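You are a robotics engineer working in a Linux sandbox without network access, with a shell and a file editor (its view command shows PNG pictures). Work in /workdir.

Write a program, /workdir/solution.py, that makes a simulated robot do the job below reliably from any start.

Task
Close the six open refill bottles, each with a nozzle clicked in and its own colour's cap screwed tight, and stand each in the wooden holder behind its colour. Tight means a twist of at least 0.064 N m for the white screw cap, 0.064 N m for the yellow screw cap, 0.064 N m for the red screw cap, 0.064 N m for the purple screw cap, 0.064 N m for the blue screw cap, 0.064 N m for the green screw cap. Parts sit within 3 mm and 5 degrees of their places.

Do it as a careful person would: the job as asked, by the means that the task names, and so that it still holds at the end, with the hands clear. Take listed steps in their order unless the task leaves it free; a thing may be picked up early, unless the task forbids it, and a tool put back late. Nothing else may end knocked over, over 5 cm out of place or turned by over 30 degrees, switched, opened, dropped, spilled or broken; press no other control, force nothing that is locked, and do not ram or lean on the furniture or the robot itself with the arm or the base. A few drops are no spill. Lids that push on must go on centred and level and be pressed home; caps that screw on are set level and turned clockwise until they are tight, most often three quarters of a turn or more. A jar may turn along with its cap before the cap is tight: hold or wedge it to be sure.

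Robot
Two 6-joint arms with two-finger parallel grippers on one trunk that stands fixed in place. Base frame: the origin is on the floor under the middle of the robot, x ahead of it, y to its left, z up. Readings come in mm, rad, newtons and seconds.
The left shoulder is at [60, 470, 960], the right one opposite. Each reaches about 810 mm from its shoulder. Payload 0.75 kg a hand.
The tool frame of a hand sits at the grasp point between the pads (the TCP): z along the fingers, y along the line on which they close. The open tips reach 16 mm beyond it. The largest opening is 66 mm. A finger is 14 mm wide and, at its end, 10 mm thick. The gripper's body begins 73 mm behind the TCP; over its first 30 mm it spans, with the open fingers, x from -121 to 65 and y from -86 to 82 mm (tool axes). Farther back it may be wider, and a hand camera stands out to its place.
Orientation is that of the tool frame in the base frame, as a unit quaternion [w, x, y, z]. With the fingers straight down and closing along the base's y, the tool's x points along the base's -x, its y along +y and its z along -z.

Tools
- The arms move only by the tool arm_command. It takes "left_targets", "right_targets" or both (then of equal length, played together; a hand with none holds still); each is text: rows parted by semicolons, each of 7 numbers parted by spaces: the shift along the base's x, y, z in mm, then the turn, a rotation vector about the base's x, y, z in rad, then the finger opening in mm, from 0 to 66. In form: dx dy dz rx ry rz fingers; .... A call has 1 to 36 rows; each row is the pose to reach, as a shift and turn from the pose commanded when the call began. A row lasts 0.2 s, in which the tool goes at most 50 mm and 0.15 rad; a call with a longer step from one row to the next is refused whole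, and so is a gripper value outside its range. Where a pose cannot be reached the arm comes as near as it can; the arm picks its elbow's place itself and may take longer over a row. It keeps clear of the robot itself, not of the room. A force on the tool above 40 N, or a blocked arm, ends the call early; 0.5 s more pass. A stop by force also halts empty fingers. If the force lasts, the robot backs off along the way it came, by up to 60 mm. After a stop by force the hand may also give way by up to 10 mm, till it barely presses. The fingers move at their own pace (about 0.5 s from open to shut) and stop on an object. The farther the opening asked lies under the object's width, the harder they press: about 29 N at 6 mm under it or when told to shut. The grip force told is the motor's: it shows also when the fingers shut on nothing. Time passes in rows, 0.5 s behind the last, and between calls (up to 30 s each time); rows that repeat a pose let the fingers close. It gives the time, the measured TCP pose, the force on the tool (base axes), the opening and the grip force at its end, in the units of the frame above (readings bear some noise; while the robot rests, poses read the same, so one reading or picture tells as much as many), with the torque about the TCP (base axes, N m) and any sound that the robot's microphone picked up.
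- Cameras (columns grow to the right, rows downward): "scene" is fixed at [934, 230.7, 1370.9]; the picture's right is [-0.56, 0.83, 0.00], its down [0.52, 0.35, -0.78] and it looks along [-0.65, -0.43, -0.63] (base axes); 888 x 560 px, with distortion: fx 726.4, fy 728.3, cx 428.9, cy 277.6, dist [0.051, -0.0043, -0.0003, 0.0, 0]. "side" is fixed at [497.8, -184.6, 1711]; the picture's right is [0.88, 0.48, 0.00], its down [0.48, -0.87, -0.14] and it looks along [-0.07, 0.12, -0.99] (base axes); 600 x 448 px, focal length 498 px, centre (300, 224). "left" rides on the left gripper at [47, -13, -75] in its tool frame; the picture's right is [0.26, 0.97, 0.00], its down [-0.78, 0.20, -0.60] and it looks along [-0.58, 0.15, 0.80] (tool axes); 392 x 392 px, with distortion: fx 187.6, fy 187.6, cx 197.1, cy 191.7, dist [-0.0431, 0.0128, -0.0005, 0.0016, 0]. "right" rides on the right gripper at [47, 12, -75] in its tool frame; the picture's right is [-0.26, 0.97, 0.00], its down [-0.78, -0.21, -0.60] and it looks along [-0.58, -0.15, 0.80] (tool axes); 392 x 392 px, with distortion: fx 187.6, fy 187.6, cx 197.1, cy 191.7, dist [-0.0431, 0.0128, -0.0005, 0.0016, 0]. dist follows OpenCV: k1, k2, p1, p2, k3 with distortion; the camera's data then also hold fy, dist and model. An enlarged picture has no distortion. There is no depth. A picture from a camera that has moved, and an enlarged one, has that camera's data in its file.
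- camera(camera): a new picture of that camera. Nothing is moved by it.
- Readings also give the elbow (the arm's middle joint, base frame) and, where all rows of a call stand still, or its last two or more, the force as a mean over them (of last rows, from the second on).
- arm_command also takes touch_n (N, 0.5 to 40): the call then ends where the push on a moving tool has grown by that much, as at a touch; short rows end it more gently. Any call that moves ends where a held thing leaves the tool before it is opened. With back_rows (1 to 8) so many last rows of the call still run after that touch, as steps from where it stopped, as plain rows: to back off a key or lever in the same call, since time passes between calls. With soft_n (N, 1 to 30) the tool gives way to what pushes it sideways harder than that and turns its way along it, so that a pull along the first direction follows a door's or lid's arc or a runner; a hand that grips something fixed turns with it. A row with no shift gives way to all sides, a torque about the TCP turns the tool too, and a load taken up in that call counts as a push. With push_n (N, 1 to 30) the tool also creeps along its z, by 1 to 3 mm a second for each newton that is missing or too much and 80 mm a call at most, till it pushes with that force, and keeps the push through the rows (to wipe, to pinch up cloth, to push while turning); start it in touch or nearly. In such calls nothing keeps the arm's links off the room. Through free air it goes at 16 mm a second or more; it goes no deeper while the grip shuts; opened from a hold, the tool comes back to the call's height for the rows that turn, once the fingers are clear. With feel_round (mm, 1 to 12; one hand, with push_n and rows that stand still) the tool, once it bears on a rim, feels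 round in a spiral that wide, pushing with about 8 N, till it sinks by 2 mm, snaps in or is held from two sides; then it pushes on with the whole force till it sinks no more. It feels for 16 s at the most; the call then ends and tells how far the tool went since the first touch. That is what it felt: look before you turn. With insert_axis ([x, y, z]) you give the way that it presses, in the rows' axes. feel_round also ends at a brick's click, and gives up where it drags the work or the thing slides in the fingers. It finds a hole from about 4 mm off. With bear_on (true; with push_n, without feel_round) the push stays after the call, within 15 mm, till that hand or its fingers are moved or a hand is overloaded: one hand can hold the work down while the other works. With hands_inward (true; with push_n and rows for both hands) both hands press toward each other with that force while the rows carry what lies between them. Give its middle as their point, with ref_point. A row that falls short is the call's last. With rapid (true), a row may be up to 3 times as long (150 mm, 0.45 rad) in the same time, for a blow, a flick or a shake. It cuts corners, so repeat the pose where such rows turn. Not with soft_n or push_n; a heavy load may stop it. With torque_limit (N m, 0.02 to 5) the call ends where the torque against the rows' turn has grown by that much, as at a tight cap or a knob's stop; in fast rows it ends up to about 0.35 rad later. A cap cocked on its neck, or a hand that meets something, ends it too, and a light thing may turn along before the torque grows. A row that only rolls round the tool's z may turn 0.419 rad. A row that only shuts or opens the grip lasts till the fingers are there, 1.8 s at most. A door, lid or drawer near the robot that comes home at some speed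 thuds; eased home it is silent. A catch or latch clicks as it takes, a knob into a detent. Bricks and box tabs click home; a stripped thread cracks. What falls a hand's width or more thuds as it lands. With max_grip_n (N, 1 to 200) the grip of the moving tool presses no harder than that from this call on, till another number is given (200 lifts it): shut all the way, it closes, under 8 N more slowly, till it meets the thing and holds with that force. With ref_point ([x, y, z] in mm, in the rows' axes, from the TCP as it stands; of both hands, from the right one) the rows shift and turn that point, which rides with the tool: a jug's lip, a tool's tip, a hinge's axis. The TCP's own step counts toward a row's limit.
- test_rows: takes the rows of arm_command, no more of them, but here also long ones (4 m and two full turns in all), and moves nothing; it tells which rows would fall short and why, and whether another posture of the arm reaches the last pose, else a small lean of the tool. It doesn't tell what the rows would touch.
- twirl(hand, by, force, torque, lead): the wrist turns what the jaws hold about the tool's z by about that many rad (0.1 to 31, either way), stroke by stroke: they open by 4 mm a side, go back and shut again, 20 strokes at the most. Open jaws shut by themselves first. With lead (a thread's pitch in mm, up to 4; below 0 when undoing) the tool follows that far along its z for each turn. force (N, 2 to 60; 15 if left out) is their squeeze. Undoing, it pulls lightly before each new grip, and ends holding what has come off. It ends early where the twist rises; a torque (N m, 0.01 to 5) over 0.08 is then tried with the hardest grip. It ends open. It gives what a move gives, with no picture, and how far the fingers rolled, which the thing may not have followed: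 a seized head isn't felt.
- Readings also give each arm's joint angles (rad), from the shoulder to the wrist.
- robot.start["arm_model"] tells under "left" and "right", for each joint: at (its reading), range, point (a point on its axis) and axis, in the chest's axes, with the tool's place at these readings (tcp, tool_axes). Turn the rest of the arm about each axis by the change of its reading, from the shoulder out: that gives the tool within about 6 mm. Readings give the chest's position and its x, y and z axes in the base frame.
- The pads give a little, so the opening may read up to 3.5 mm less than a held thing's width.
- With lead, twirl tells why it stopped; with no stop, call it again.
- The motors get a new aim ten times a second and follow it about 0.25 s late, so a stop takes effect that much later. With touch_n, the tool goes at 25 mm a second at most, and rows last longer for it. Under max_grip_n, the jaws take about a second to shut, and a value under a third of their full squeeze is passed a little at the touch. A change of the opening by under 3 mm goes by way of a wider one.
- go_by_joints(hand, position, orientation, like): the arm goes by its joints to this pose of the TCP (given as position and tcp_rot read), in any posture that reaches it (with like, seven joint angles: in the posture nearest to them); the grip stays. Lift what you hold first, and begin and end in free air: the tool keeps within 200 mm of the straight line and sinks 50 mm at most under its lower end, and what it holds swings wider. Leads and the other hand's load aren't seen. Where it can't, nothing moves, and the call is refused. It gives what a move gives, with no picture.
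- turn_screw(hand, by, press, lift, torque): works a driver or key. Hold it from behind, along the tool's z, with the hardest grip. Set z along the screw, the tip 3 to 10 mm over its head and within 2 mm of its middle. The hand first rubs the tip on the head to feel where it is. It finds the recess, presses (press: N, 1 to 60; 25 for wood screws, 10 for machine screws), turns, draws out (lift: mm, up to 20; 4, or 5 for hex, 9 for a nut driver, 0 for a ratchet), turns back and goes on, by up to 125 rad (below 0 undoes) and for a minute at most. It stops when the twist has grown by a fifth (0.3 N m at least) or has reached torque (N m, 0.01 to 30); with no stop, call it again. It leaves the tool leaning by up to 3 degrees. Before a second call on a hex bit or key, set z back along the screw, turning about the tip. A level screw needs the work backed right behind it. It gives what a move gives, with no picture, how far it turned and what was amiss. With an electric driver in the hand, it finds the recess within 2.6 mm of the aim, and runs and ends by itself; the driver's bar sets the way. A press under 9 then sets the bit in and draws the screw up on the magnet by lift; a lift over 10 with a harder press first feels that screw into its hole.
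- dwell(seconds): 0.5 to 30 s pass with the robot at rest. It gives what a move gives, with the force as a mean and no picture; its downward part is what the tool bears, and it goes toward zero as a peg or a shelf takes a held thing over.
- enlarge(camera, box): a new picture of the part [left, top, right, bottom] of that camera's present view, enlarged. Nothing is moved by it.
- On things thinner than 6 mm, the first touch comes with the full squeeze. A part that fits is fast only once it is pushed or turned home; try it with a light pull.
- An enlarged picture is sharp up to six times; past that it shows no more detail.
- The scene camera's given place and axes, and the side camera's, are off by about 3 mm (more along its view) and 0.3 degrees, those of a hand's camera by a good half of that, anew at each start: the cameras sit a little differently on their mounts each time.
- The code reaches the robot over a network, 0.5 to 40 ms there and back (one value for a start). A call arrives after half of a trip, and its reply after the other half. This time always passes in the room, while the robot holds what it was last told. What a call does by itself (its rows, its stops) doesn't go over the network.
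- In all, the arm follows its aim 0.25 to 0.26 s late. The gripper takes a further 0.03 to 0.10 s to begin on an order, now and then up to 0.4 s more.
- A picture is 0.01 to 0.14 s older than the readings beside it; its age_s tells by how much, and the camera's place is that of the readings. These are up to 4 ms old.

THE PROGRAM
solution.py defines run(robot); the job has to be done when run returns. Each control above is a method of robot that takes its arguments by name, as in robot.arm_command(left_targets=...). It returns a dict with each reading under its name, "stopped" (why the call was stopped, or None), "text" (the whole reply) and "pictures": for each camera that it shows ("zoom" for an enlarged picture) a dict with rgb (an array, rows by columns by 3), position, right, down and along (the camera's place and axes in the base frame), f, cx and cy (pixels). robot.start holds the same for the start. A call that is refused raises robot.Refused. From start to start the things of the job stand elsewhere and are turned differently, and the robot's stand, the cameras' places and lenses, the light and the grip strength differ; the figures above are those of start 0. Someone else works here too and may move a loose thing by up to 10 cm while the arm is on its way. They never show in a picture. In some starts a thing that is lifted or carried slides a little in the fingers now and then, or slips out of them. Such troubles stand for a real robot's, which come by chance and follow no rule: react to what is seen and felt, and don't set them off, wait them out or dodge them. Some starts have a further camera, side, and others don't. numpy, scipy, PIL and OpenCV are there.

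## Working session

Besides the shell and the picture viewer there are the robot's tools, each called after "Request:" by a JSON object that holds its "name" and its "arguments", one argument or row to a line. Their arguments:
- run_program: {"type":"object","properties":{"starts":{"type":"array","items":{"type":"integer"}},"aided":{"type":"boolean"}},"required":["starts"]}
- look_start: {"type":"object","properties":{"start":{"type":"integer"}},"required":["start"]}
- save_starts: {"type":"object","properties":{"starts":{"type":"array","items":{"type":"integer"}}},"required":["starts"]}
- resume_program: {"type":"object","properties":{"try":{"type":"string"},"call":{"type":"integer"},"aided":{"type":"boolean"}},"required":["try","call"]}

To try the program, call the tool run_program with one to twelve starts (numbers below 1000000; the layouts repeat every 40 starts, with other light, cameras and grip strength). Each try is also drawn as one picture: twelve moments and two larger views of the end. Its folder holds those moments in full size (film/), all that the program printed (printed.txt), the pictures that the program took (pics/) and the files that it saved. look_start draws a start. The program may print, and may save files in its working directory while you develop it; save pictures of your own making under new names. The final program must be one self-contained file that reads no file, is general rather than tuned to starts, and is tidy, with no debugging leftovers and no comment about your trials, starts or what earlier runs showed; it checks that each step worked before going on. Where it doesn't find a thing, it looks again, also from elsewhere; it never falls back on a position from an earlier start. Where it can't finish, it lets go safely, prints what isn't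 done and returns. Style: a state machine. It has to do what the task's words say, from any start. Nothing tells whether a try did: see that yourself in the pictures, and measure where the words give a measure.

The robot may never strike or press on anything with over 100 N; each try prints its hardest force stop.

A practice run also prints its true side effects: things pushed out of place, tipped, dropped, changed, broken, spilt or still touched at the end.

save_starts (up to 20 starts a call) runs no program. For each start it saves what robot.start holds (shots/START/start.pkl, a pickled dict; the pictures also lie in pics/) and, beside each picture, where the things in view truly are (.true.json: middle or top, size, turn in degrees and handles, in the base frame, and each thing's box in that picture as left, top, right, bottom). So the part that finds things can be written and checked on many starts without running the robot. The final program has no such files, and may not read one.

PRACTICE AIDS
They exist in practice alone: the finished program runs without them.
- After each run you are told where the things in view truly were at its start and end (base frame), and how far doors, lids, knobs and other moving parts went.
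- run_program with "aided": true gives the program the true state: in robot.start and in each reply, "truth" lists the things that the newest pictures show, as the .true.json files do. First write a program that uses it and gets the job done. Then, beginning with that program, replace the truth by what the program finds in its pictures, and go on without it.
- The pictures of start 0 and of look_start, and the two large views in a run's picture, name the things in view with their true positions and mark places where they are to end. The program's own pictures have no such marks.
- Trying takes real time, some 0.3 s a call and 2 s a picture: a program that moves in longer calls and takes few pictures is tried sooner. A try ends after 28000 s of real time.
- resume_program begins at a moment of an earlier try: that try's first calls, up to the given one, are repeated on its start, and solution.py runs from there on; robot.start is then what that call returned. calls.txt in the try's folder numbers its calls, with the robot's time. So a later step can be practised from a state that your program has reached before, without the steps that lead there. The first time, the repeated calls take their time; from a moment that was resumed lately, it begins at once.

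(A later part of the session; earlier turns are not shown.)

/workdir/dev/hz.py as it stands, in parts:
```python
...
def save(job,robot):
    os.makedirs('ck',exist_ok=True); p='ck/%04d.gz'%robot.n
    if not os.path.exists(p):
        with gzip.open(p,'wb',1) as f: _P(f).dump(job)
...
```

Request:
{"name": "run_program", "arguments": {
  "starts": [200,203,207,210,213,217,220,224,228,231,235,239]
}}

```text
start 200: the program ran to its end; ended at 1680 s after 1419 calls; force stops 0; side effects: none; picture: runs/049_start200/film.png
truly, at the start (base frame, mm): wooden bottle holder middle [582.0, -60.0, 762.0], turned -92.0 degrees; white refill bottle middle [497.0, -163.0, 785.0], turned -93.0 degrees; yellow refill bottle middle [502.0, 71.0, 785.0], turned -84.0 degrees; red refill bottle middle [477.0, -318.0, 785.0], turned 101.0 degrees; purple refill bottle middle [496.0, -60.0, 785.0], turned -61.0 degrees; blue refill bottle middle [498.0, -242.0, 785.0], turned -79.0 degrees; green refill bottle middle [513.0, -115.0, 785.0], turned -66.0 degrees; dropper nozzle middle [553.0, -274.0, 770.0], turned -90.0 degrees; white screw cap middle [409.0, -42.0, 770.0], turned -102.0 degrees; dropper nozzle middle [553.0, -308.0, 770.0], turned -90.0 degrees; yellow screw cap middle [451.0, -249.0, 770.0], turned -81.0 degrees; dropper nozzle middle [553.0, -342.0, 770.0], turned -90.0 degrees; red screw cap middle [497.0, 5.0, 770.0], turned -166.0 degrees; dropper nozzle middle [587.0, -274.0, 770.0], turned -90.0 degrees; purple screw cap middle [401.0, -325.0, 770.0], turned -96.0 degrees; dropper nozzle middle [587.0, -308.0, 770.0], turned -90.0 degrees
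truly, at the end (base frame, mm): wooden bottle holder middle [582.0, -61.0, 762.0], turned -92.0 degrees; white refill bottle middle [592.0, 51.0, 791.0], turned 116.0 degrees; yellow refill bottle middle [591.0, 6.0, 791.0], turned 140.0 degrees; red refill bottle middle [589.0, -38.0, 791.0], turned -8.0 degrees; purple refill bottle middle [587.0, -84.0, 791.0], turned 3.0 degrees; blue refill bottle middle [586.0, -128.0, 791.0], turned 169.0 degrees; green refill bottle middle [585.0, -173.0, 791.0], turned -176.0 degrees; dropper nozzle middle [585.0, -173.0, 833.0], turned 147.0 degrees; white screw cap middle [592.0, 51.0, 832.0], turned 144.0 degrees; dropper nozzle middle [588.0, -38.0, 833.0], turned 147.0 degrees; yellow screw cap middle [591.0, 6.0, 832.0], turned 169.0 degrees; dropper nozzle middle [591.0, 6.0, 833.0], turned 98.0 degrees; red screw cap middle [589.0, -38.0, 832.0], turned 158.0 degrees; dropper nozzle middle [587.0, -83.0, 834.0], turned -50.0 degrees; purple screw cap middle [587.0, -84.0, 832.0], turned -68.0 degrees; dropper nozzle middle [592.0, 51.0, 833.0], turned 132.0 degrees

start 203: the program ran to its end; ended at 1614 s after 1317 calls; force stops 0; side effects: none; picture: runs/049_start203/film.png
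truly, at the start (base frame, mm): wooden bottle holder middle [527.0, -26.0, 762.0], turned -87.0 degrees; white refill bottle middle [460.0, -118.0, 785.0], turned -77.0 degrees; yellow refill bottle middle [454.0, 78.0, 785.0], turned -60.0 degrees; red refill bottle middle [440.0, -263.0, 785.0], turned -86.0 degrees; purple refill bottle middle [448.0, 7.0, 785.0], turned -153.0 degrees; blue refill bottle middle [440.0, -192.0, 785.0], turned -109.0 degrees; green refill bottle middle [445.0, -64.0, 785.0], turned -71.0 degrees; dropper nozzle middle [503.0, -224.0, 770.0], turned -90.0 degrees; white screw cap middle [377.0, -20.0, 770.0], turned -84.0 degrees; dropper nozzle middle [503.0, -258.0, 770.0], turned -90.0 degrees; yellow screw cap middle [364.0, -211.0, 770.0], turned -101.0 degrees; dropper nozzle middle [503.0, -292.0, 770.0], turned -90.0 degrees; red screw cap middle [363.0, 102.0, 770.0], turned -106.0 degrees; dropper nozzle middle [537.0, -224.0, 770.0], turned -90.0 degrees; purple screw cap middle [386.0, -291.0, 770.0], turned -110.0 degrees; dropper nozzle middle [537.0, -258.0, 770.0], turned -90.0 degrees
truly, at the end (base frame, mm): wooden bottle holder middle [528.0, -26.0, 762.0], turned -87.0 degrees; white refill bottle middle [528.0, 86.0, 791.0], turned 82.0 degrees; yellow refill bottle middle [530.0, 41.0, 791.0], turned 163.0 degrees; red refill bottle middle [532.0, -3.0, 791.0], turned -94.0 degrees; purple refill bottle middle [536.0, -48.0, 791.0], turned 134.0 degrees; blue refill bottle middle [538.0, -93.0, 791.0], turned -110.0 degrees; green refill bottle middle [541.0, -137.0, 791.0], turned -135.0 degrees; dropper nozzle middle [536.0, -48.0, 833.0], turned -150.0 degrees; white screw cap middle [528.0, 86.0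, 832.0], turned 75.0 degrees; dropper nozzle middle [530.0, 41.0, 833.0], turned 89.0 degrees; yellow screw cap middle [530.0, 41.0, 832.0], turned 50.0 degrees; dropper nozzle middle [532.0, -3.0, 833.0], turned -122.0 degrees; red screw cap middle [532.0, -3.0, 832.0], turned 138.0 degrees; dropper nozzle middle [538.0, -92.0, 834.0], turned -125.0 degrees; purple screw cap middle [536.0, -48.0, 832.0], turned -149.0 degrees; dropper nozzle middle [528.0, 86.0, 833.0], turned 23.0 degrees

start 207: the program ran to its end; ended at 1621 s after 1341 calls; force stops 0; side effects: none; picture: runs/049_start207/film.png
truly, at the start (base frame, mm): wooden bottle holder middle [493.0, -20.0, 762.0], turned -90.0 degrees; white refill bottle middle [429.0, -122.0, 785.0], turned -81.0 degrees; yellow refill bottle middle [402.0, 100.0, 785.0], turned -109.0 degrees; red refill bottle middle [376.0, -251.0, 785.0], turned -81.0 degrees; purple refill bottle middle [431.0, -9.0, 785.0], turned -173.0 degrees; blue refill bottle middle [387.0, -187.0, 785.0], turned -97.0 degrees; green refill bottle middle [395.0, -73.0, 785.0], turned -80.0 degrees; dropper nozzle middle [461.0, -212.0, 770.0], turned -91.0 degrees; white screw cap middle [316.0, 10.0, 770.0], turned -107.0 degrees; dropper nozzle middle [460.0, -246.0, 770.0], turned -91.0 degrees; yellow screw cap middle [334.0, -179.0, 770.0], turned -81.0 degrees; dropper nozzle middle [459.0, -280.0, 770.0], turned -91.0 degrees; red screw cap middle [327.0, 78.0, 770.0], turned -79.0 degrees; dropper nozzle middle [495.0, -213.0, 770.0], turned -91.0 degrees; purple screw cap middle [339.0, -307.0, 770.0], turned -70.0 degrees; dropper nozzle middle [494.0, -247.0, 770.0], turned -91.0 degrees
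truly, at the end (base frame, mm): wooden bottle holder middle [494.0, -19.0, 762.0], turned -90.0 degrees; white refill bottle middle [499.0, 94.0, 791.0], turned 67.0 degrees; yellow refill bottle middle [500.0, 47.0, 791.0], turned 149.0 degrees; red refill bottle middle [500.0, 4.0, 791.0], turned -131.0 degrees; purple refill bottle middle [501.0, -41.0, 791.0], turned -158.0 degrees; blue refill bottle middle [499.0, -87.0, 791.0], turned -146.0 degrees; green refill bottle middle [501.0, -131.0, 791.0], turned 160.0 degrees; dropper nozzle middle [501.0, -41.0, 833.0], turned -76.0 degrees; white screw cap middle [499.0, 94.0, 832.0], turned 41.0 degrees; dropper nozzle middle [499.0, -87.0, 833.0], turned -175.0 degrees; yellow screw cap middle [500.0, 47.0, 832.0], turned -100.0 degrees; dropper nozzle middle [500.0, 4.0, 833.0], turned -166.0 degrees; red screw cap middle [500.0, 4.0, 832.0], turned 98.0 degrees; dropper nozzle middle [501.0, -131.0, 833.0], turned 152.0 degrees; purple screw cap middle [501.0, -41.0, 832.0], turned -115.0 degrees; dropper nozzle middle [499.0, 94.0, 834.0], turned 58.0 degrees

start 210: the program ran to its end; ended at 1925 s after 1684 calls; force stops 0; side effects: none; picture: runs/049_start210/film.png
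truly, at the start (base frame, mm): wooden bottle holder middle [530.0, -29.0, 762.0], turned -84.0 degrees; white refill bottle middle [457.0, -144.0, 785.0], turned -92.0 degrees; yellow refill bottle middle [449.0, 79.0, 785.0], turned -112.0 degrees; red refill bottle middle [437.0, -261.0, 785.0], turned -97.0 degrees; purple refill bottle middle [427.0, 17.0, 785.0], turned -87.0 degrees; blue refill bottle middle [423.0, -211.0, 785.0], turned -101.0 degrees; green refill bottle middle [455.0, -47.0, 785.0], turned -77.0 degrees; dropper nozzle middle [503.0, -224.0, 770.0], turned -90.0 degrees; white screw cap middle [368.0, 8.0, 770.0], turned -78.0 degrees; dropper nozzle middle [503.0, -258.0, 770.0], turned -90.0 degrees; yellow screw cap middle [357.0, -184.0, 770.0], turned 90.0 degrees; dropper nozzle middle [503.0, -292.0, 770.0], turned -90.0 degrees; red screw cap middle [365.0, 67.0, 770.0], turned -111.0 degrees; dropper nozzle middle [537.0, -224.0, 770.0], turned -90.0 degrees; purple screw cap middle [391.0, -274.0, 770.0], turned -96.0 degrees; dropper nozzle middle [537.0, -258.0, 770.0], turned -90.0 degrees
truly, at the end (base frame, mm): wooden bottle holder middle [531.0, -30.0, 762.0], turned -85.0 degrees; white refill bottle middle [527.0, 82.0, 791.0], turned 104.0 degrees; yellow refill bottle middle [531.0, 38.0, 791.0], turned 98.0 degrees; red refill bottle middle [535.0, -6.0, 791.0], turned 133.0 degrees; purple refill bottle middle [539.0, -51.0, 791.0], turned 129.0 degrees; blue refill bottle middle [544.0, -95.0, 791.0], turned 134.0 degrees; green refill bottle middle [547.0, -140.0, 791.0], turned -140.0 degrees; dropper nozzle middle [527.0, 82.0, 833.0], turned 95.0 degrees; white screw cap middle [527.0, 82.0, 832.0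], turned 22.0 degrees; dropper nozzle middle [539.0, -51.0, 833.0], turned 88.0 degrees; yellow screw cap middle [531.0, 38.0, 832.0], turned 11.0 degrees; dropper nozzle middle [531.0, 38.0, 833.0], turned 83.0 degrees; red screw cap middle [535.0, -6.0, 832.0], turned -167.0 degrees; dropper nozzle middle [544.0, -96.0, 834.0], turned 123.0 degrees; purple screw cap middle [539.0, -51.0, 832.0], turned 48.0 degrees; dropper nozzle middle [535.0, -6.0, 833.0], turned 117.0 degrees
Trouble: the green cap does not go in.
Trouble: the green cap does not go in.

start 213: the program ran to its end; ended at 1712 s after 1432 calls; force stops 0; side effects: none; picture: runs/049_start213/film.png
truly, at the start (base frame, mm): wooden bottle holder middle [629.0, -66.0, 762.0], turned -94.0 degrees; white refill bottle middle [557.0, -211.0, 785.0], turned -92.0 degrees; yellow refill bottle middle [525.0, 39.0, 785.0], turned -84.0 degrees; red refill bottle middle [549.0, -316.0, 785.0], turned -92.0 degrees; purple refill bottle middle [558.0, -41.0, 785.0], turned -48.0 degrees; blue refill bottle middle [547.0, -266.0, 785.0], turned -7.0 degrees; green refill bottle middle [545.0, -101.0, 785.0], turned -80.0 degrees; dropper nozzle middle [598.0, -256.0, 770.0], turned -93.0 degrees; white screw cap middle [475.0, -74.0, 770.0], turned -88.0 degrees; dropper nozzle middle [597.0, -290.0, 770.0], turned -93.0 degrees; yellow screw cap middle [495.0, -249.0, 770.0], turned -91.0 degrees; dropper nozzle middle [595.0, -324.0, 770.0], turned -93.0 degrees; red screw cap middle [469.0, 10.0, 770.0], turned -104.0 degrees; dropper nozzle middle [632.0, -257.0, 770.0], turned -93.0 degrees; purple screw cap middle [503.0, -367.0, 770.0], turned 106.0 degrees;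 dropper nozzle middle [631.0, -291.0, 770.0], turned -93.0 degrees
truly, at the end (base frame, mm): wooden bottle holder middle [630.0, -66.0, 762.0], turned -94.0 degrees; white refill bottle middle [644.0, 45.0, 791.0], turned 157.0 degrees; yellow refill bottle middle [641.0, 0.0, 791.0], turned -121.0 degrees; red refill bottle middle [638.0, -43.0, 791.0], turned -47.0 degrees; purple refill bottle middle [634.0, -88.0, 791.0], turned -152.0 degrees; blue refill bottle middle [631.0, -134.0, 791.0], turned 15.0 degrees; green refill bottle middle [627.0, -178.0, 791.0], turned -15.0 degrees; dropper nozzle middle [631.0, -134.0, 834.0], turned -82.0 degrees; white screw cap middle [644.0, 45.0, 832.0], turned 136.0 degrees; dropper nozzle middle [644.0, 45.0, 833.0], turned 168.0 degrees; yellow screw cap middle [641.0, 0.0, 832.0], turned -56.0 degrees; dropper nozzle middle [638.0, -43.0, 834.0], turned 1.0 degrees; red screw cap middle [638.0, -43.0, 832.0], turned -153.0 degrees; dropper nozzle middle [627.0, -179.0, 834.0], turned -28.0 degrees; purple screw cap middle [634.0, -88.0, 832.0], turned 159.0 degrees; dropper nozzle middle [641.0, 0.0, 833.0], turned -151.0 degrees

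start 217: the program ran to its end; ended at 3763 s after 1920 calls; force stops 0; side effects: rb red on the floor; rb red nozzle on the floor; rb red cap on the floor; rb blue nozzle on the floor; picture: runs/049_start217/film.png
truly, at the start (base frame, mm): wooden bottle holder middle [477.0, -134.0, 762.0], turned -93.0 degrees; white refill bottle middle [402.0, -230.0, 785.0], turned -109.0 degrees; yellow refill bottle middle [412.0, -26.0, 785.0], turned -90.0 degrees; red refill bottle middle [400.0, -372.0, 785.0], turned -96.0 degrees; purple refill bottle middle [389.0, -112.0, 785.0], turned -72.0 degrees; blue refill bottle middle [391.0, -303.0, 785.0], turned -101.0 degrees; green refill bottle middle [407.0, -166.0, 785.0], turned -75.0 degrees; dropper nozzle middle [454.0, -311.0, 770.0], turned -93.0 degrees; white screw cap middle [333.0, -118.0, 770.0], turned -123.0 degrees; dropper nozzle middle [451.0, -345.0, 770.0], turned -93.0 degrees; yellow screw cap middle [333.0, -276.0, 770.0], turned -94.0 degrees; dropper nozzle middle [445.0, -430.0, 756.0], turned -151.0 degrees; red screw cap middle [348.0, -50.0, 770.0], turned 55.0 degrees; dropper nozzle middle [487.0, -313.0, 770.0], turned -93.0 degrees; purple screw cap middle [348.0, -391.0, 770.0], turned 66.0 degrees; dropper nozzle middle [485.0, -347.0, 770.0], turned -93.0 degrees
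truly, at the end (base frame, mm): wooden bottle holder middle [478.0, -134.0, 762.0], turned -93.0 degrees; white refill bottle middle [490.0, -21.0, 791.0], turned -57.0 degrees; yellow refill bottle middle [488.0, -67.0, 791.0], turned 152.0 degrees; red refill bottle middle [439.0, -589.0, 14.0], turned -174.0 degrees; purple refill bottle middle [483.0, -156.0, 791.0], turned -176.0 degrees; blue refill bottle middle [480.0, -201.0, 791.0], turned -162.0 degrees; green refill bottle middle [407.0, -166.0, 785.0], turned -75.0 degrees; dropper nozzle middle [488.0, -67.0, 834.0], turned 162.0 degrees; white screw cap middle [490.0, -21.0, 832.0], turned -83.0 degrees; dropper nozzle middle [490.0, -21.0, 834.0], turned -28.0 degrees; yellow screw cap middle [488.0, -67.0, 832.0], turned -104.0 degrees; dropper nozzle middle [82.0, -310.0, 15.0], turned -73.0 degrees; red screw cap middle [434.0, -548.0, 14.0], turned 6.0 degrees; dropper nozzle middle [483.0, -156.0, 833.0], turned 45.0 degrees; purple screw cap middle [483.0, -156.0, 832.0], turned -15.0 degrees; dropper nozzle middle [434.0, -547.0, 14.0], turned -174.0 degrees
Trouble: there is no way to carry the nozzle to its place.
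Trouble: there is no way to carry the nozzle to its place.
Trouble: there is no way to carry the nozzle to its place.
Trouble: there is no way to carry the nozzle to its place.
Trouble: there is no way to carry the nozzle to its place.
Trouble: there is no way to carry the nozzle to its place.
Trouble: the red bottle slipped out of the fingers.
The red bottle was not found.
Trouble: there is no way to carry the nozzle to its place.
Trouble: there is no way to carry the nozzle to its place.
Trouble: there is no way to carry the nozzle to its place.
Trouble: there is no way to carry the nozzle to its place.
Trouble: there is no way to carry the nozzle to its place.
Trouble: the nozzle slipped out of the fingers.
The nozzle was not found.
Trouble: there is no nozzle for the green bottle.
Trouble: there is no nozzle for the green bottle.
Trouble: there is no nozzle for the green bottle.
The red bottle was not found.
The nozzle was not found.
Not done: the red bottle is not in the holder.
Not done: the green bottle has no nozzle clicked in.

start 220: the program ran to its end; ended at 1748 s after 1403 calls; force stops 0; side effects: none; picture: runs/049_start220/film.png
truly, at the start (base frame, mm): wooden bottle holder middle [541.0, -77.0, 762.0], turned -88.0 degrees; white refill bottle middle [444.0, -173.0, 785.0], turned -101.0 degrees; yellow refill bottle middle [454.0, 16.0, 785.0], turned -106.0 degrees; red refill bottle middle [429.0, -309.0, 785.0], turned -95.0 degrees; purple refill bottle middle [437.0, -49.0, 785.0], turned -85.0 degrees; blue refill bottle middle [439.0, -227.0, 785.0], turned -100.0 degrees; green refill bottle middle [434.0, -107.0, 785.0], turned -62.0 degrees; dropper nozzle middle [492.0, -295.0, 770.0], turned -93.0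 degrees; white screw cap middle [391.0, -36.0, 770.0], turned -76.0 degrees; dropper nozzle middle [491.0, -329.0, 770.0], turned -93.0 degrees; yellow screw cap middle [385.0, -261.0, 770.0], turned -76.0 degrees; dropper nozzle middle [489.0, -363.0, 770.0], turned -93.0 degrees; red screw cap middle [375.0, 85.0, 770.0], turned 145.0 degrees; dropper nozzle middle [526.0, -297.0, 770.0], turned -93.0 degrees; purple screw cap middle [350.0, -327.0, 770.0], turned -94.0 degrees; dropper nozzle middle [525.0, -331.0, 770.0], turned -93.0 degrees
truly, at the end (base frame, mm): wooden bottle holder middle [540.0, -78.0, 762.0], turned -88.0 degrees; white refill bottle middle [543.0, 34.0, 791.0], turned -164.0 degrees; yellow refill bottle middle [543.0, -11.0, 791.0], turned -56.0 degrees; red refill bottle middle [545.0, -54.0, 791.0], turned -19.0 degrees; purple refill bottle middle [546.0, -100.0, 791.0], turned -154.0 degrees; blue refill bottle middle [548.0, -145.0, 791.0], turned -58.0 degrees; green refill bottle middle [549.0, -190.0, 791.0], turned -132.0 degrees; dropper nozzle middle [543.0, 34.0, 833.0], turned -166.0 degrees; white screw cap middle [543.0, 34.0, 832.0], turned 174.0 degrees; dropper nozzle middle [546.0, -101.0, 834.0], turned -160.0 degrees; yellow screw cap middle [543.0, -11.0, 832.0], turned 34.0 degrees; dropper nozzle middle [548.0, -145.0, 833.0], turned -62.0 degrees; red screw cap middle [545.0, -54.0, 832.0], turned 115.0 degrees; dropper nozzle middle [543.0, -10.0, 834.0], turned 18.0 degrees; purple screw cap middle [546.0, -100.0, 832.0], turned -126.0 degrees; dropper nozzle middle [545.0, -54.0, 833.0], turned -18.0 degrees
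Trouble: the red cap is no longer where it was.
Trouble: the white bottle does not go in.
Trouble: the white bottle cannot be set down there the way it is held.

start 224: the program ran to its end; ended at 1720 s after 1380 calls; force stops 0; side effects: none; picture: runs/049_start224/film.png
truly, at the start (base frame, mm): wooden bottle holder middle [513.0, 44.0, 762.0], turned -90.0 degrees; white refill bottle middle [498.0, -144.0, 785.0], turned -72.0 degrees; yellow refill bottle middle [447.0, 118.0, 785.0], turned -96.0 degrees; red refill bottle middle [429.0, -208.0, 785.0], turned -122.0 degrees; purple refill bottle middle [428.0, 47.0, 785.0], turned -79.0 degrees; blue refill bottle middle [432.0, -82.0, 785.0], turned -178.0 degrees; green refill bottle middle [437.0, -29.0, 785.0], turned -81.0 degrees; dropper nozzle middle [483.0, -201.0, 770.0], turned -87.0 degrees; white screw cap middle [376.0, 52.0, 770.0], turned -138.0 degrees; dropper nozzle middle [485.0, -235.0, 770.0], turned -87.0 degrees; yellow screw cap middle [366.0, -163.0, 770.0], turned -97.0 degrees; dropper nozzle middle [487.0, -269.0, 770.0], turned -87.0 degrees; red screw cap middle [448.0, 199.0, 770.0], turned -112.0 degrees; dropper nozzle middle [517.0, -200.0, 770.0], turned -87.0 degrees; purple screw cap middle [369.0, -236.0, 770.0], turned 116.0 degrees; dropper nozzle middle [519.0, -234.0, 770.0], turned -87.0 degrees
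truly, at the end (base frame, mm): wooden bottle holder middle [513.0, 44.0, 762.0], turned -90.0 degrees; white refill bottle middle [520.0, 156.0, 791.0], turned -164.0 degrees; yellow refill bottle middle [520.0, 111.0, 791.0], turned 40.0 degrees; red refill bottle middle [519.0, 66.0, 791.0], turned 21.0 degrees; purple refill bottle middle [520.0, 22.0, 791.0], turned 126.0 degrees; blue refill bottle middle [520.0, -23.0, 791.0], turned 38.0 degrees; green refill bottle middle [519.0, -68.0, 791.0], turned -157.0 degrees; dropper nozzle middle [519.0, 66.0, 834.0], turned 43.0 degrees; white screw cap middle [520.0, 156.0, 832.0], turned -123.0 degrees; dropper nozzle middle [520.0, 22.0, 834.0], turned 46.0 degrees; yellow screw cap middle [520.0, 111.0, 832.0], turned 111.0 degrees; dropper nozzle middle [520.0, -23.0, 833.0], turned 80.0 degrees; red screw cap middle [519.0, 66.0, 832.0], turned 135.0 degrees; dropper nozzle middle [520.0, 111.0, 833.0], turned -3.0 degrees; purple screw cap middle [520.0, 22.0, 832.0], turned -87.0 degrees; dropper nozzle middle [519.0, -68.0, 834.0], turned 172.0 degrees
Trouble: the red cap does not show where it should be.

start 228: the program ran to its end; ended at 1649 s after 1351 calls; force stops 0; side effects: none; picture: runs/049_start228/film.png
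truly, at the start (base frame, mm): wooden bottle holder middle [474.0, -63.0, 762.0], turned -83.0 degrees; white refill bottle middle [379.0, -181.0, 785.0], turned -100.0 degrees; yellow refill bottle middle [377.0, 50.0, 785.0], turned 85.0 degrees; red refill bottle middle [366.0, -346.0, 785.0], turned -94.0 degrees; purple refill bottle middle [394.0, -28.0, 785.0], turned -99.0 degrees; blue refill bottle middle [402.0, -272.0, 785.0], turned -107.0 degrees; green refill bottle middle [367.0, -80.0, 785.0], turned -79.0 degrees; dropper nozzle middle [453.0, -274.0, 770.0], turned -90.0 degrees; white screw cap middle [311.0, -51.0, 770.0], turned -91.0 degrees; dropper nozzle middle [453.0, -308.0, 770.0], turned -90.0 degrees; yellow screw cap middle [308.0, -235.0, 770.0], turned -86.0 degrees; dropper nozzle middle [453.0, -342.0, 770.0], turned -90.0 degrees; red screw cap middle [313.0, 34.0, 770.0], turned -114.0 degrees; dropper nozzle middle [487.0, -274.0, 770.0], turned -90.0 degrees; purple screw cap middle [314.0, -317.0, 770.0], turned 29.0 degrees; dropper nozzle middle [487.0, -308.0, 770.0], turned -90.0 degrees
truly, at the end (base frame, mm): wooden bottle holder middle [473.0, -63.0, 762.0], turned -84.0 degrees; white refill bottle middle [467.0, 49.0, 791.0], turned 102.0 degrees; yellow refill bottle middle [472.0, 4.0, 791.0], turned -7.0 degrees; red refill bottle middle [477.0, -40.0, 791.0], turned -59.0 degrees; purple refill bottle middle [482.0, -85.0, 791.0], turned 142.0 degrees; blue refill bottle middle [486.0, -130.0, 791.0], turned 144.0 degrees; green refill bottle middle [492.0, -174.0, 791.0], turned -166.0 degrees; dropper nozzle middle [492.0, -174.0, 833.0], turned 147.0 degrees; white screw cap middle [467.0, 49.0,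 832.0], turned 87.0 degrees; dropper nozzle middle [482.0, -85.0, 833.0], turned 138.0 degrees; yellow screw cap middle [472.0, 4.0, 832.0], turned -70.0 degrees; dropper nozzle middle [486.0, -130.0, 833.0], turned 164.0 degrees; red screw cap middle [477.0, -40.0, 832.0], turned -55.0 degrees; dropper nozzle middle [468.0, 48.0, 834.0], turned 99.0 degrees; purple screw cap middle [482.0, -85.0, 832.0], turned -149.0 degrees; dropper nozzle middle [477.0, -40.0, 834.0], turned -51.0 degrees
Trouble: the nozzle is no longer where it was.
Trouble: the green cap is no longer where it was.
Trouble: there is no way to carry the nozzle to its place.
Trouble: there is no way to carry the nozzle to its place.
Trouble: there is no way to carry the nozzle to its place.
Trouble: there is no way to carry the nozzle to its place.
Trouble: there is no way to carry the nozzle to its place.
Trouble: there is no way to carry the nozzle to its place.
Trouble: there is no way to carry the nozzle to its place.
Trouble: there is no way to carry the nozzle to its place.
Trouble: there is no way to carry the nozzle to its place.
Trouble: there is no way to carry the nozzle to its place.
Trouble: there is no way to carry the nozzle to its place.

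start 231: the program ran to its end; ended at 1639 s after 1379 calls; force stops 0; side effects: none; picture: runs/049_start231/film.png
truly, at the start (base frame, mm): wooden bottle holder middle [578.0, 45.0, 762.0], turned -86.0 degrees; white refill bottle middle [480.0, -76.0, 785.0], turned -172.0 degrees; yellow refill bottle middle [487.0, 141.0, 785.0], turned -88.0 degrees; red refill bottle middle [477.0, -232.0, 785.0], turned -90.0 degrees; purple refill bottle middle [483.0, 90.0, 785.0], turned -50.0 degrees; blue refill bottle middle [472.0, -155.0, 785.0], turned -108.0 degrees; green refill bottle middle [502.0, 4.0, 785.0], turned -95.0 degrees; dropper nozzle middle [552.0, -151.0, 770.0], turned -89.0 degrees; white screw cap middle [413.0, 43.0, 770.0], turned -132.0 degrees; dropper nozzle middle [553.0, -185.0, 770.0], turned -89.0 degrees; yellow screw cap middle [409.0, -127.0, 770.0], turned -96.0 degrees; dropper nozzle middle [553.0, -219.0, 770.0], turned -89.0 degrees; red screw cap middle [434.0, 182.0, 770.0], turned -34.0 degrees; dropper nozzle middle [586.0, -150.0, 770.0], turned -89.0 degrees; purple screw cap middle [430.0, -227.0, 770.0], turned -104.0 degrees; dropper nozzle middle [587.0, -184.0, 770.0], turned -89.0 degrees
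truly, at the end (base frame, mm): wooden bottle holder middle [578.0, 46.0, 762.0], turned -86.0 degrees; white refill bottle middle [577.0, 159.0, 791.0], turned 63.0 degrees; yellow refill bottle middle [579.0, 114.0, 791.0], turned -110.0 degrees; red refill bottle middle [583.0, 68.0, 791.0], turned -172.0 degrees; purple refill bottle middle [586.0, 24.0, 791.0], turned -120.0 degrees; blue refill bottle middle [590.0, -21.0, 791.0], turned -164.0 degrees; green refill bottle middle [592.0, -66.0, 791.0], turned 126.0 degrees; dropper nozzle middle [592.0, -66.0, 833.0], turned 106.0 degrees; white screw cap middle [577.0, 159.0, 832.0], turned -15.0 degrees; dropper nozzle middle [586.0, 24.0, 833.0], turned 157.0 degrees; yellow screw cap middle [579.0, 114.0, 832.0], turned 170.0 degrees; dropper nozzle middle [590.0, -20.0, 833.0], turned -133.0 degrees; red screw cap middle [583.0, 68.0, 832.0], turned -81.0 degrees; dropper nozzle middle [577.0, 159.0, 833.0], turned -175.0 degrees; purple screw cap middle [586.0, 24.0, 832.0], turned -91.0 degrees; dropper nozzle middle [583.0, 68.0, 834.0], turned 47.0 degrees

start 235: the program ran to its end; ended at 1574 s after 1278 calls; force stops 0; side effects: none; picture: runs/049_start235/film.png
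truly, at the start (base frame, mm): wooden bottle holder middle [426.0, -57.0, 762.0], turned -91.0 degrees; white refill bottle middle [356.0, -128.0, 785.0], turned -85.0 degrees; yellow refill bottle middle [352.0, 120.0, 785.0], turned -119.0 degrees; red refill bottle middle [359.0, -279.0, 785.0], turned -95.0 degrees; purple refill bottle middle [351.0, 48.0, 785.0], turned 116.0 degrees; blue refill bottle middle [327.0, -208.0, 785.0], turned -94.0 degrees; green refill bottle middle [350.0, -46.0, 785.0], turned -54.0 degrees; dropper nozzle middle [403.0, -224.0, 770.0], turned -90.0 degrees; white screw cap middle [257.0, -19.0, 770.0], turned -82.0 degrees; dropper nozzle middle [403.0, -258.0, 770.0], turned -90.0 degrees; yellow screw cap middle [271.0, -213.0, 770.0], turned -98.0 degrees; dropper nozzle middle [403.0, -292.0, 770.0], turned -90.0 degrees; red screw cap middle [414.0, 146.0, 770.0], turned -69.0 degrees; dropper nozzle middle [437.0, -224.0, 770.0], turned -90.0 degrees; purple screw cap middle [314.0, -278.0, 770.0], turned -78.0 degrees; dropper nozzle middle [437.0, -258.0, 770.0], turned -90.0 degrees
truly, at the end (base frame, mm): wooden bottle holder middle [426.0, -56.0, 762.0], turned -91.0 degrees; white refill bottle middle [434.0, 56.0, 791.0], turned 17.0 degrees; yellow refill bottle middle [433.0, 11.0, 791.0], turned 130.0 degrees; red refill bottle middle [433.0, -34.0, 791.0], turned 143.0 degrees; purple refill bottle middle [431.0, -78.0, 791.0], turned -31.0 degrees; blue refill bottle middle [432.0, -124.0, 791.0], turned 134.0 degrees; green refill bottle middle [430.0, -169.0, 791.0], turned -175.0 degrees; dropper nozzle middle [433.0, -34.0, 834.0], turned 113.0 degrees; white screw cap middle [434.0, 56.0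, 832.0], turned -105.0 degrees; dropper nozzle middle [434.0, 56.0, 833.0], turned 13.0 degrees; yellow screw cap middle [433.0, 11.0, 832.0], turned -161.0 degrees; dropper nozzle middle [433.0, 11.0, 833.0], turned 62.0 degrees; red screw cap middle [433.0, -34.0, 832.0], turned 108.0 degrees; dropper nozzle middle [431.0, -78.0, 833.0], turned -9.0 degrees; purple screw cap middle [431.0, -78.0, 832.0], turned 156.0 degrees; dropper nozzle middle [430.0, -169.0, 834.0], turned 18.0 degrees

start 239: the program ran to its end; ended at 1564 s after 1309 calls; force stops 0; side effects: none; picture: runs/049_start239/film.png
truly, at the start (base frame, mm): wooden bottle holder middle [428.0, -91.0, 762.0], turned -87.0 degrees; white refill bottle middle [341.0, -160.0, 785.0], turned -90.0 degrees; yellow refill bottle middle [345.0, 23.0, 785.0], turned -125.0 degrees; red refill bottle middle [350.0, -277.0, 785.0], turned -117.0 degrees; purple refill bottle middle [353.0, -61.0, 785.0], turned -69.0 degrees; blue refill bottle middle [361.0, -218.0, 785.0], turned 94.0 degrees; green refill bottle middle [354.0, -110.0, 785.0], turned -81.0 degrees; dropper nozzle middle [407.0, -293.0, 770.0], turned -97.0 degrees; white screw cap middle [279.0, -66.0, 770.0], turned -21.0 degrees; dropper nozzle middle [403.0, -327.0, 770.0], turned -97.0 degrees; yellow screw cap middle [283.0, -244.0, 770.0], turned -54.0 degrees; dropper nozzle middle [399.0, -361.0, 770.0], turned -97.0 degrees; red screw cap middle [355.0, 85.0, 770.0], turned -125.0 degrees; dropper nozzle middle [441.0, -297.0, 770.0], turned -97.0 degrees; purple screw cap middle [343.0, -357.0, 770.0], turned -67.0 degrees; dropper nozzle middle [437.0, -331.0, 770.0], turned -97.0 degrees
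truly, at the end (base frame, mm): wooden bottle holder middle [429.0, -91.0, 762.0], turned -87.0 degrees; white refill bottle middle [429.0, 21.0, 791.0], turned 138.0 degrees; yellow refill bottle middle [432.0, -23.0, 791.0], turned 163.0 degrees; red refill bottle middle [433.0, -69.0, 791.0], turned 157.0 degrees; purple refill bottle middle [436.0, -113.0, 791.0], turned 162.0 degrees; blue refill bottle middle [438.0, -158.0, 791.0], turned -39.0 degrees; green refill bottle middle [441.0, -203.0, 791.0], turned 171.0 degrees; dropper nozzle middle [432.0, -23.0, 833.0], turned 157.0 degrees; white screw cap middle [429.0, 21.0, 832.0], turned 109.0 degrees; dropper nozzle middle [436.0, -113.0, 833.0], turned -92.0 degrees; yellow screw cap middle [432.0, -23.0, 832.0], turned -52.0 degrees; dropper nozzle middle [433.0, -69.0, 833.0], turned 140.0 degrees; red screw cap middle [433.0, -69.0, 832.0], turned -151.0 degrees; dropper nozzle middle [441.0, -203.0, 834.0], turned -60.0 degrees; purple screw cap middle [436.0, -113.0, 832.0], turned -147.0 degrees; dropper nozzle middle [438.0, -158.0, 834.0], turned 142.0 degrees
```

```bash
cd /workdir; cmp solution.py /tmp/sol_049.py && echo same; wc -l solution.py; ls runs | tail -15; cat runs/049_start217/printed.txt | head -60; grep -nE "open\(|np\.load|pickle|truth|imwrite|\.save\(" solution.py
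```

```text
same
2453 solution.py
046_start192
047_start192
048_start192
049_start200
049_start203
049_start207
049_start210
049_start213
049_start217
049_start220
049_start224
049_start228
049_start231
049_start235
049_start239
Trouble: there is no way to carry the nozzle to its place.
Trouble: there is no way to carry the nozzle to its place.
Trouble: there is no way to carry the nozzle to its place.
Trouble: there is no way to carry the nozzle to its place.
Trouble: there is no way to carry the nozzle to its place.
Trouble: there is no way to carry the nozzle to its place.
Trouble: the red bottle slipped out of the fingers.
The red bottle was not found.
Trouble: there is no way to carry the nozzle to its place.
Trouble: there is no way to carry the nozzle to its place.
Trouble: there is no way to carry the nozzle to its place.
Trouble: there is no way to carry the nozzle to its place.
Trouble: there is no way to carry the nozzle to its place.
Trouble: the nozzle slipped out of the fingers.
The nozzle was not found.
Trouble: there is no nozzle for the green bottle.
Trouble: there is no nozzle for the green bottle.
Trouble: there is no nozzle for the green bottle.
The red bottle was not found.
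The nozzle was not found.
Not done: the red bottle is not in the holder.
Not done: the green bottle has no nozzle clicked in.
```

View /workdir/runs/049_start217/film.png

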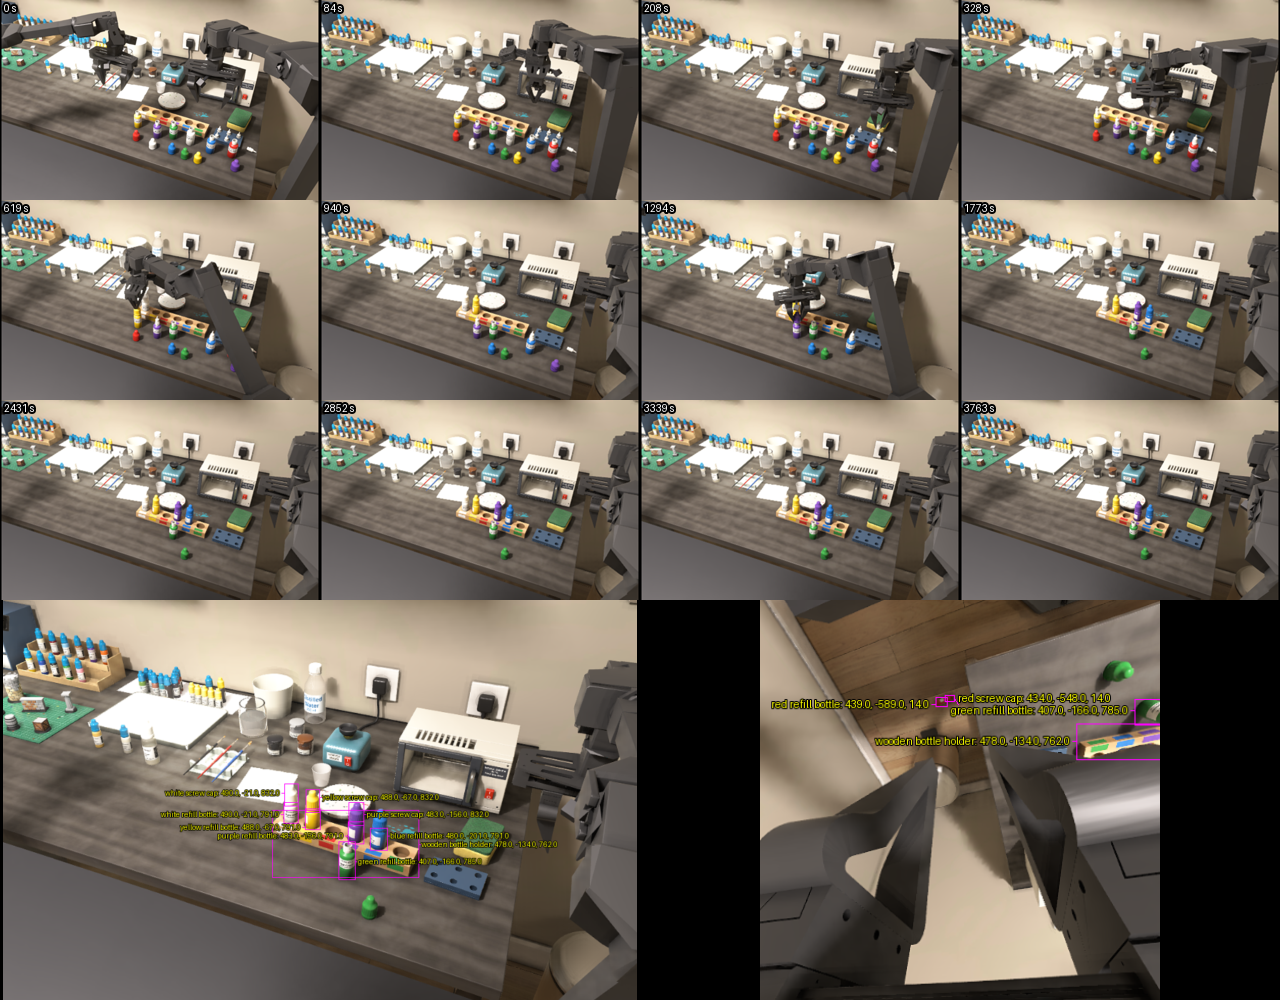

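View /workdir/runs/049_start239/film.png

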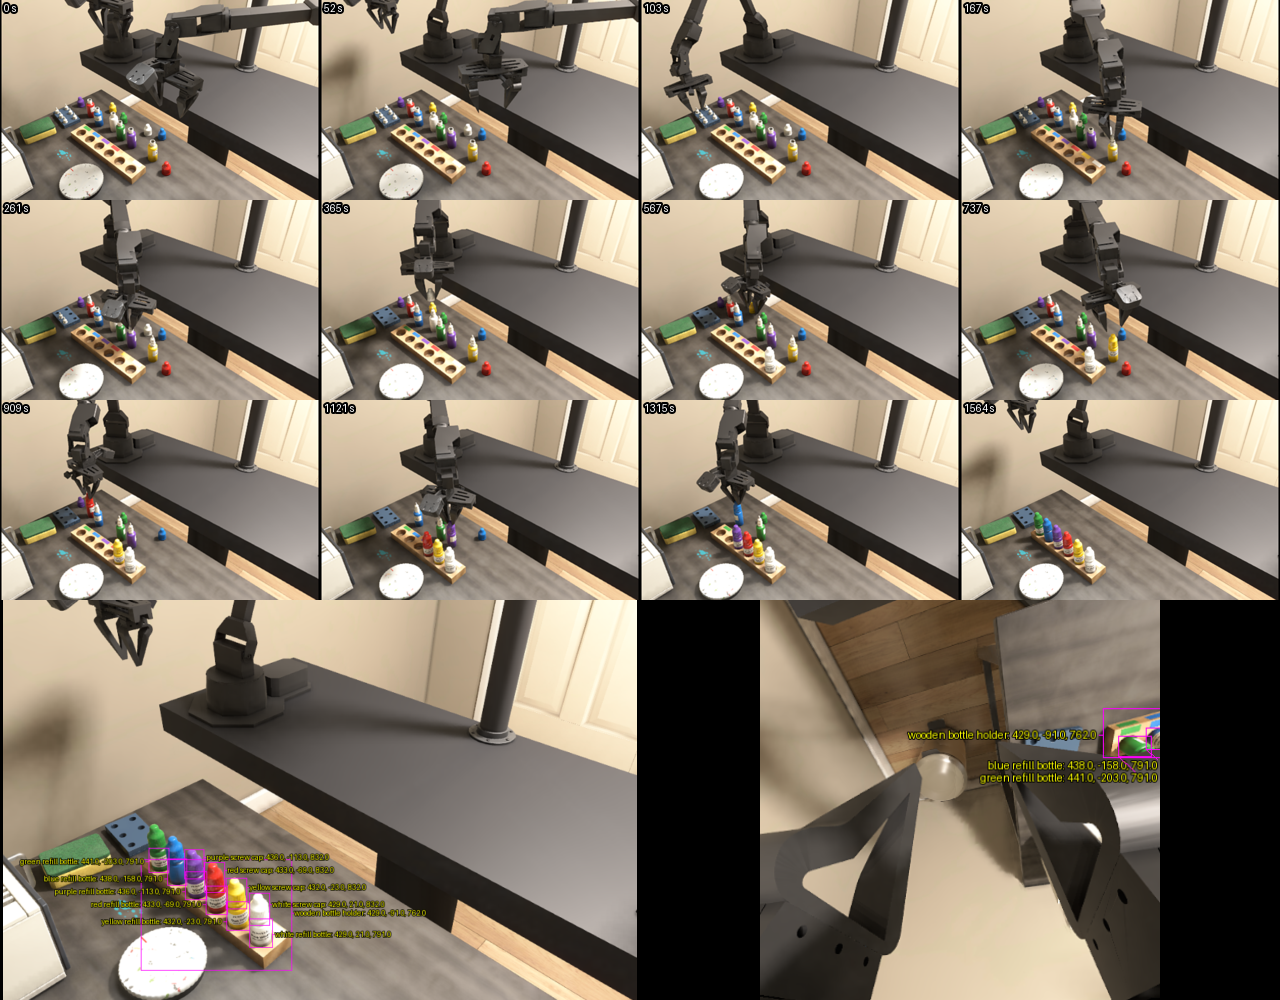

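```bash
cd /workdir; ls runs/049_start200 runs/049_start200/film; ls runs/049_start200/pics | tail -5; for d in runs/049_*; do echo "== $d"; sort $d/printed.txt | uniq -c; done
```

```text
runs/049_start200:
calls.txt
film
film.png
pics
printed.txt
solution.py

runs/049_start200/film:
00_0s.png
01_57s.png
02_101s.png
03_172s.png
04_276s.png
05_385s.png
06_594s.png
07_771s.png
08_949s.png
09_1168s.png
10_1365s.png
11_1680s.png
981_zoom.png
983_zoom.json
983_zoom.png
985_zoom.json
985_zoom.png
== runs/049_start200
== runs/049_start203
== runs/049_start207
== runs/049_start210
      2 Trouble: the green cap does not go in.
== runs/049_start213
== runs/049_start217
      1 Not done: the green bottle has no nozzle clicked in.
      1 Not done: the red bottle is not in the holder.
      2 The nozzle was not found.
      2 The red bottle was not found.
      1 Trouble: the nozzle slipped out of the fingers.
      1 Trouble: the red bottle slipped out of the fingers.
      3 Trouble: there is no nozzle for the green bottle.
     11 Trouble: there is no way to carry the nozzle to its place.
== runs/049_start220
      1 Trouble: the red cap is no longer where it was.
      1 Trouble: the white bottle cannot be set down there the way it is held.
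      1 Trouble: the white bottle does not go in.
== runs/049_start224
      1 Trouble: the red cap does not show where it should be.
== runs/049_start228
      1 Trouble: the green cap is no longer where it was.
      1 Trouble: the nozzle is no longer where it was.
     11 Trouble: there is no way to carry the nozzle to its place.
== runs/049_start231
== runs/049_start235
== runs/049_start239
```

```bash
cd /workdir; python3 - <<'E'
import glob,os
from PIL import Image,ImageDraw
import numpy as np, cv2
tiles=[]
for d in sorted(glob.glob('runs/049_*')):
    f=sorted(glob.glob(d+'/film/*.png'))[-1]
    im=Image.open(f).convert('RGB')
    # centre on the labelled boxes of the film's large end view
    big=np.array(Image.open(d+'/film.png').convert('RGB'))[600:,:640].astype(int)
    m=(big[...,0]>230)&(big[...,1]<60)&(big[...,2]>230)
    ys,xs=np.nonzero(m)
    s=im.height/400
    cx=(xs.min()+xs.max())/2; cy=(ys.min()+ys.max())/2
    cx=(cx-(640-im.width/s)/2)*s; cy*=s
    t=im.crop((int(cx-140),int(cy-105),int(cx+140),int(cy+105))).resize((560,420),Image.LANCZOS)
    ImageDraw.Draw(t).text((5,5),d[-3:],fill=(255,255,0))
    tiles.append(t)
for k in range(2):
    M=Image.new('RGB',(560*3,420*2))
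    for i,t in enumerate(tiles[6*k:6*k+6]): M.paste(t,(560*(i%3),420*(i//3)))
    M.save(f'/tmp/ends{k}.png')
E
```

```text
(no output)
```

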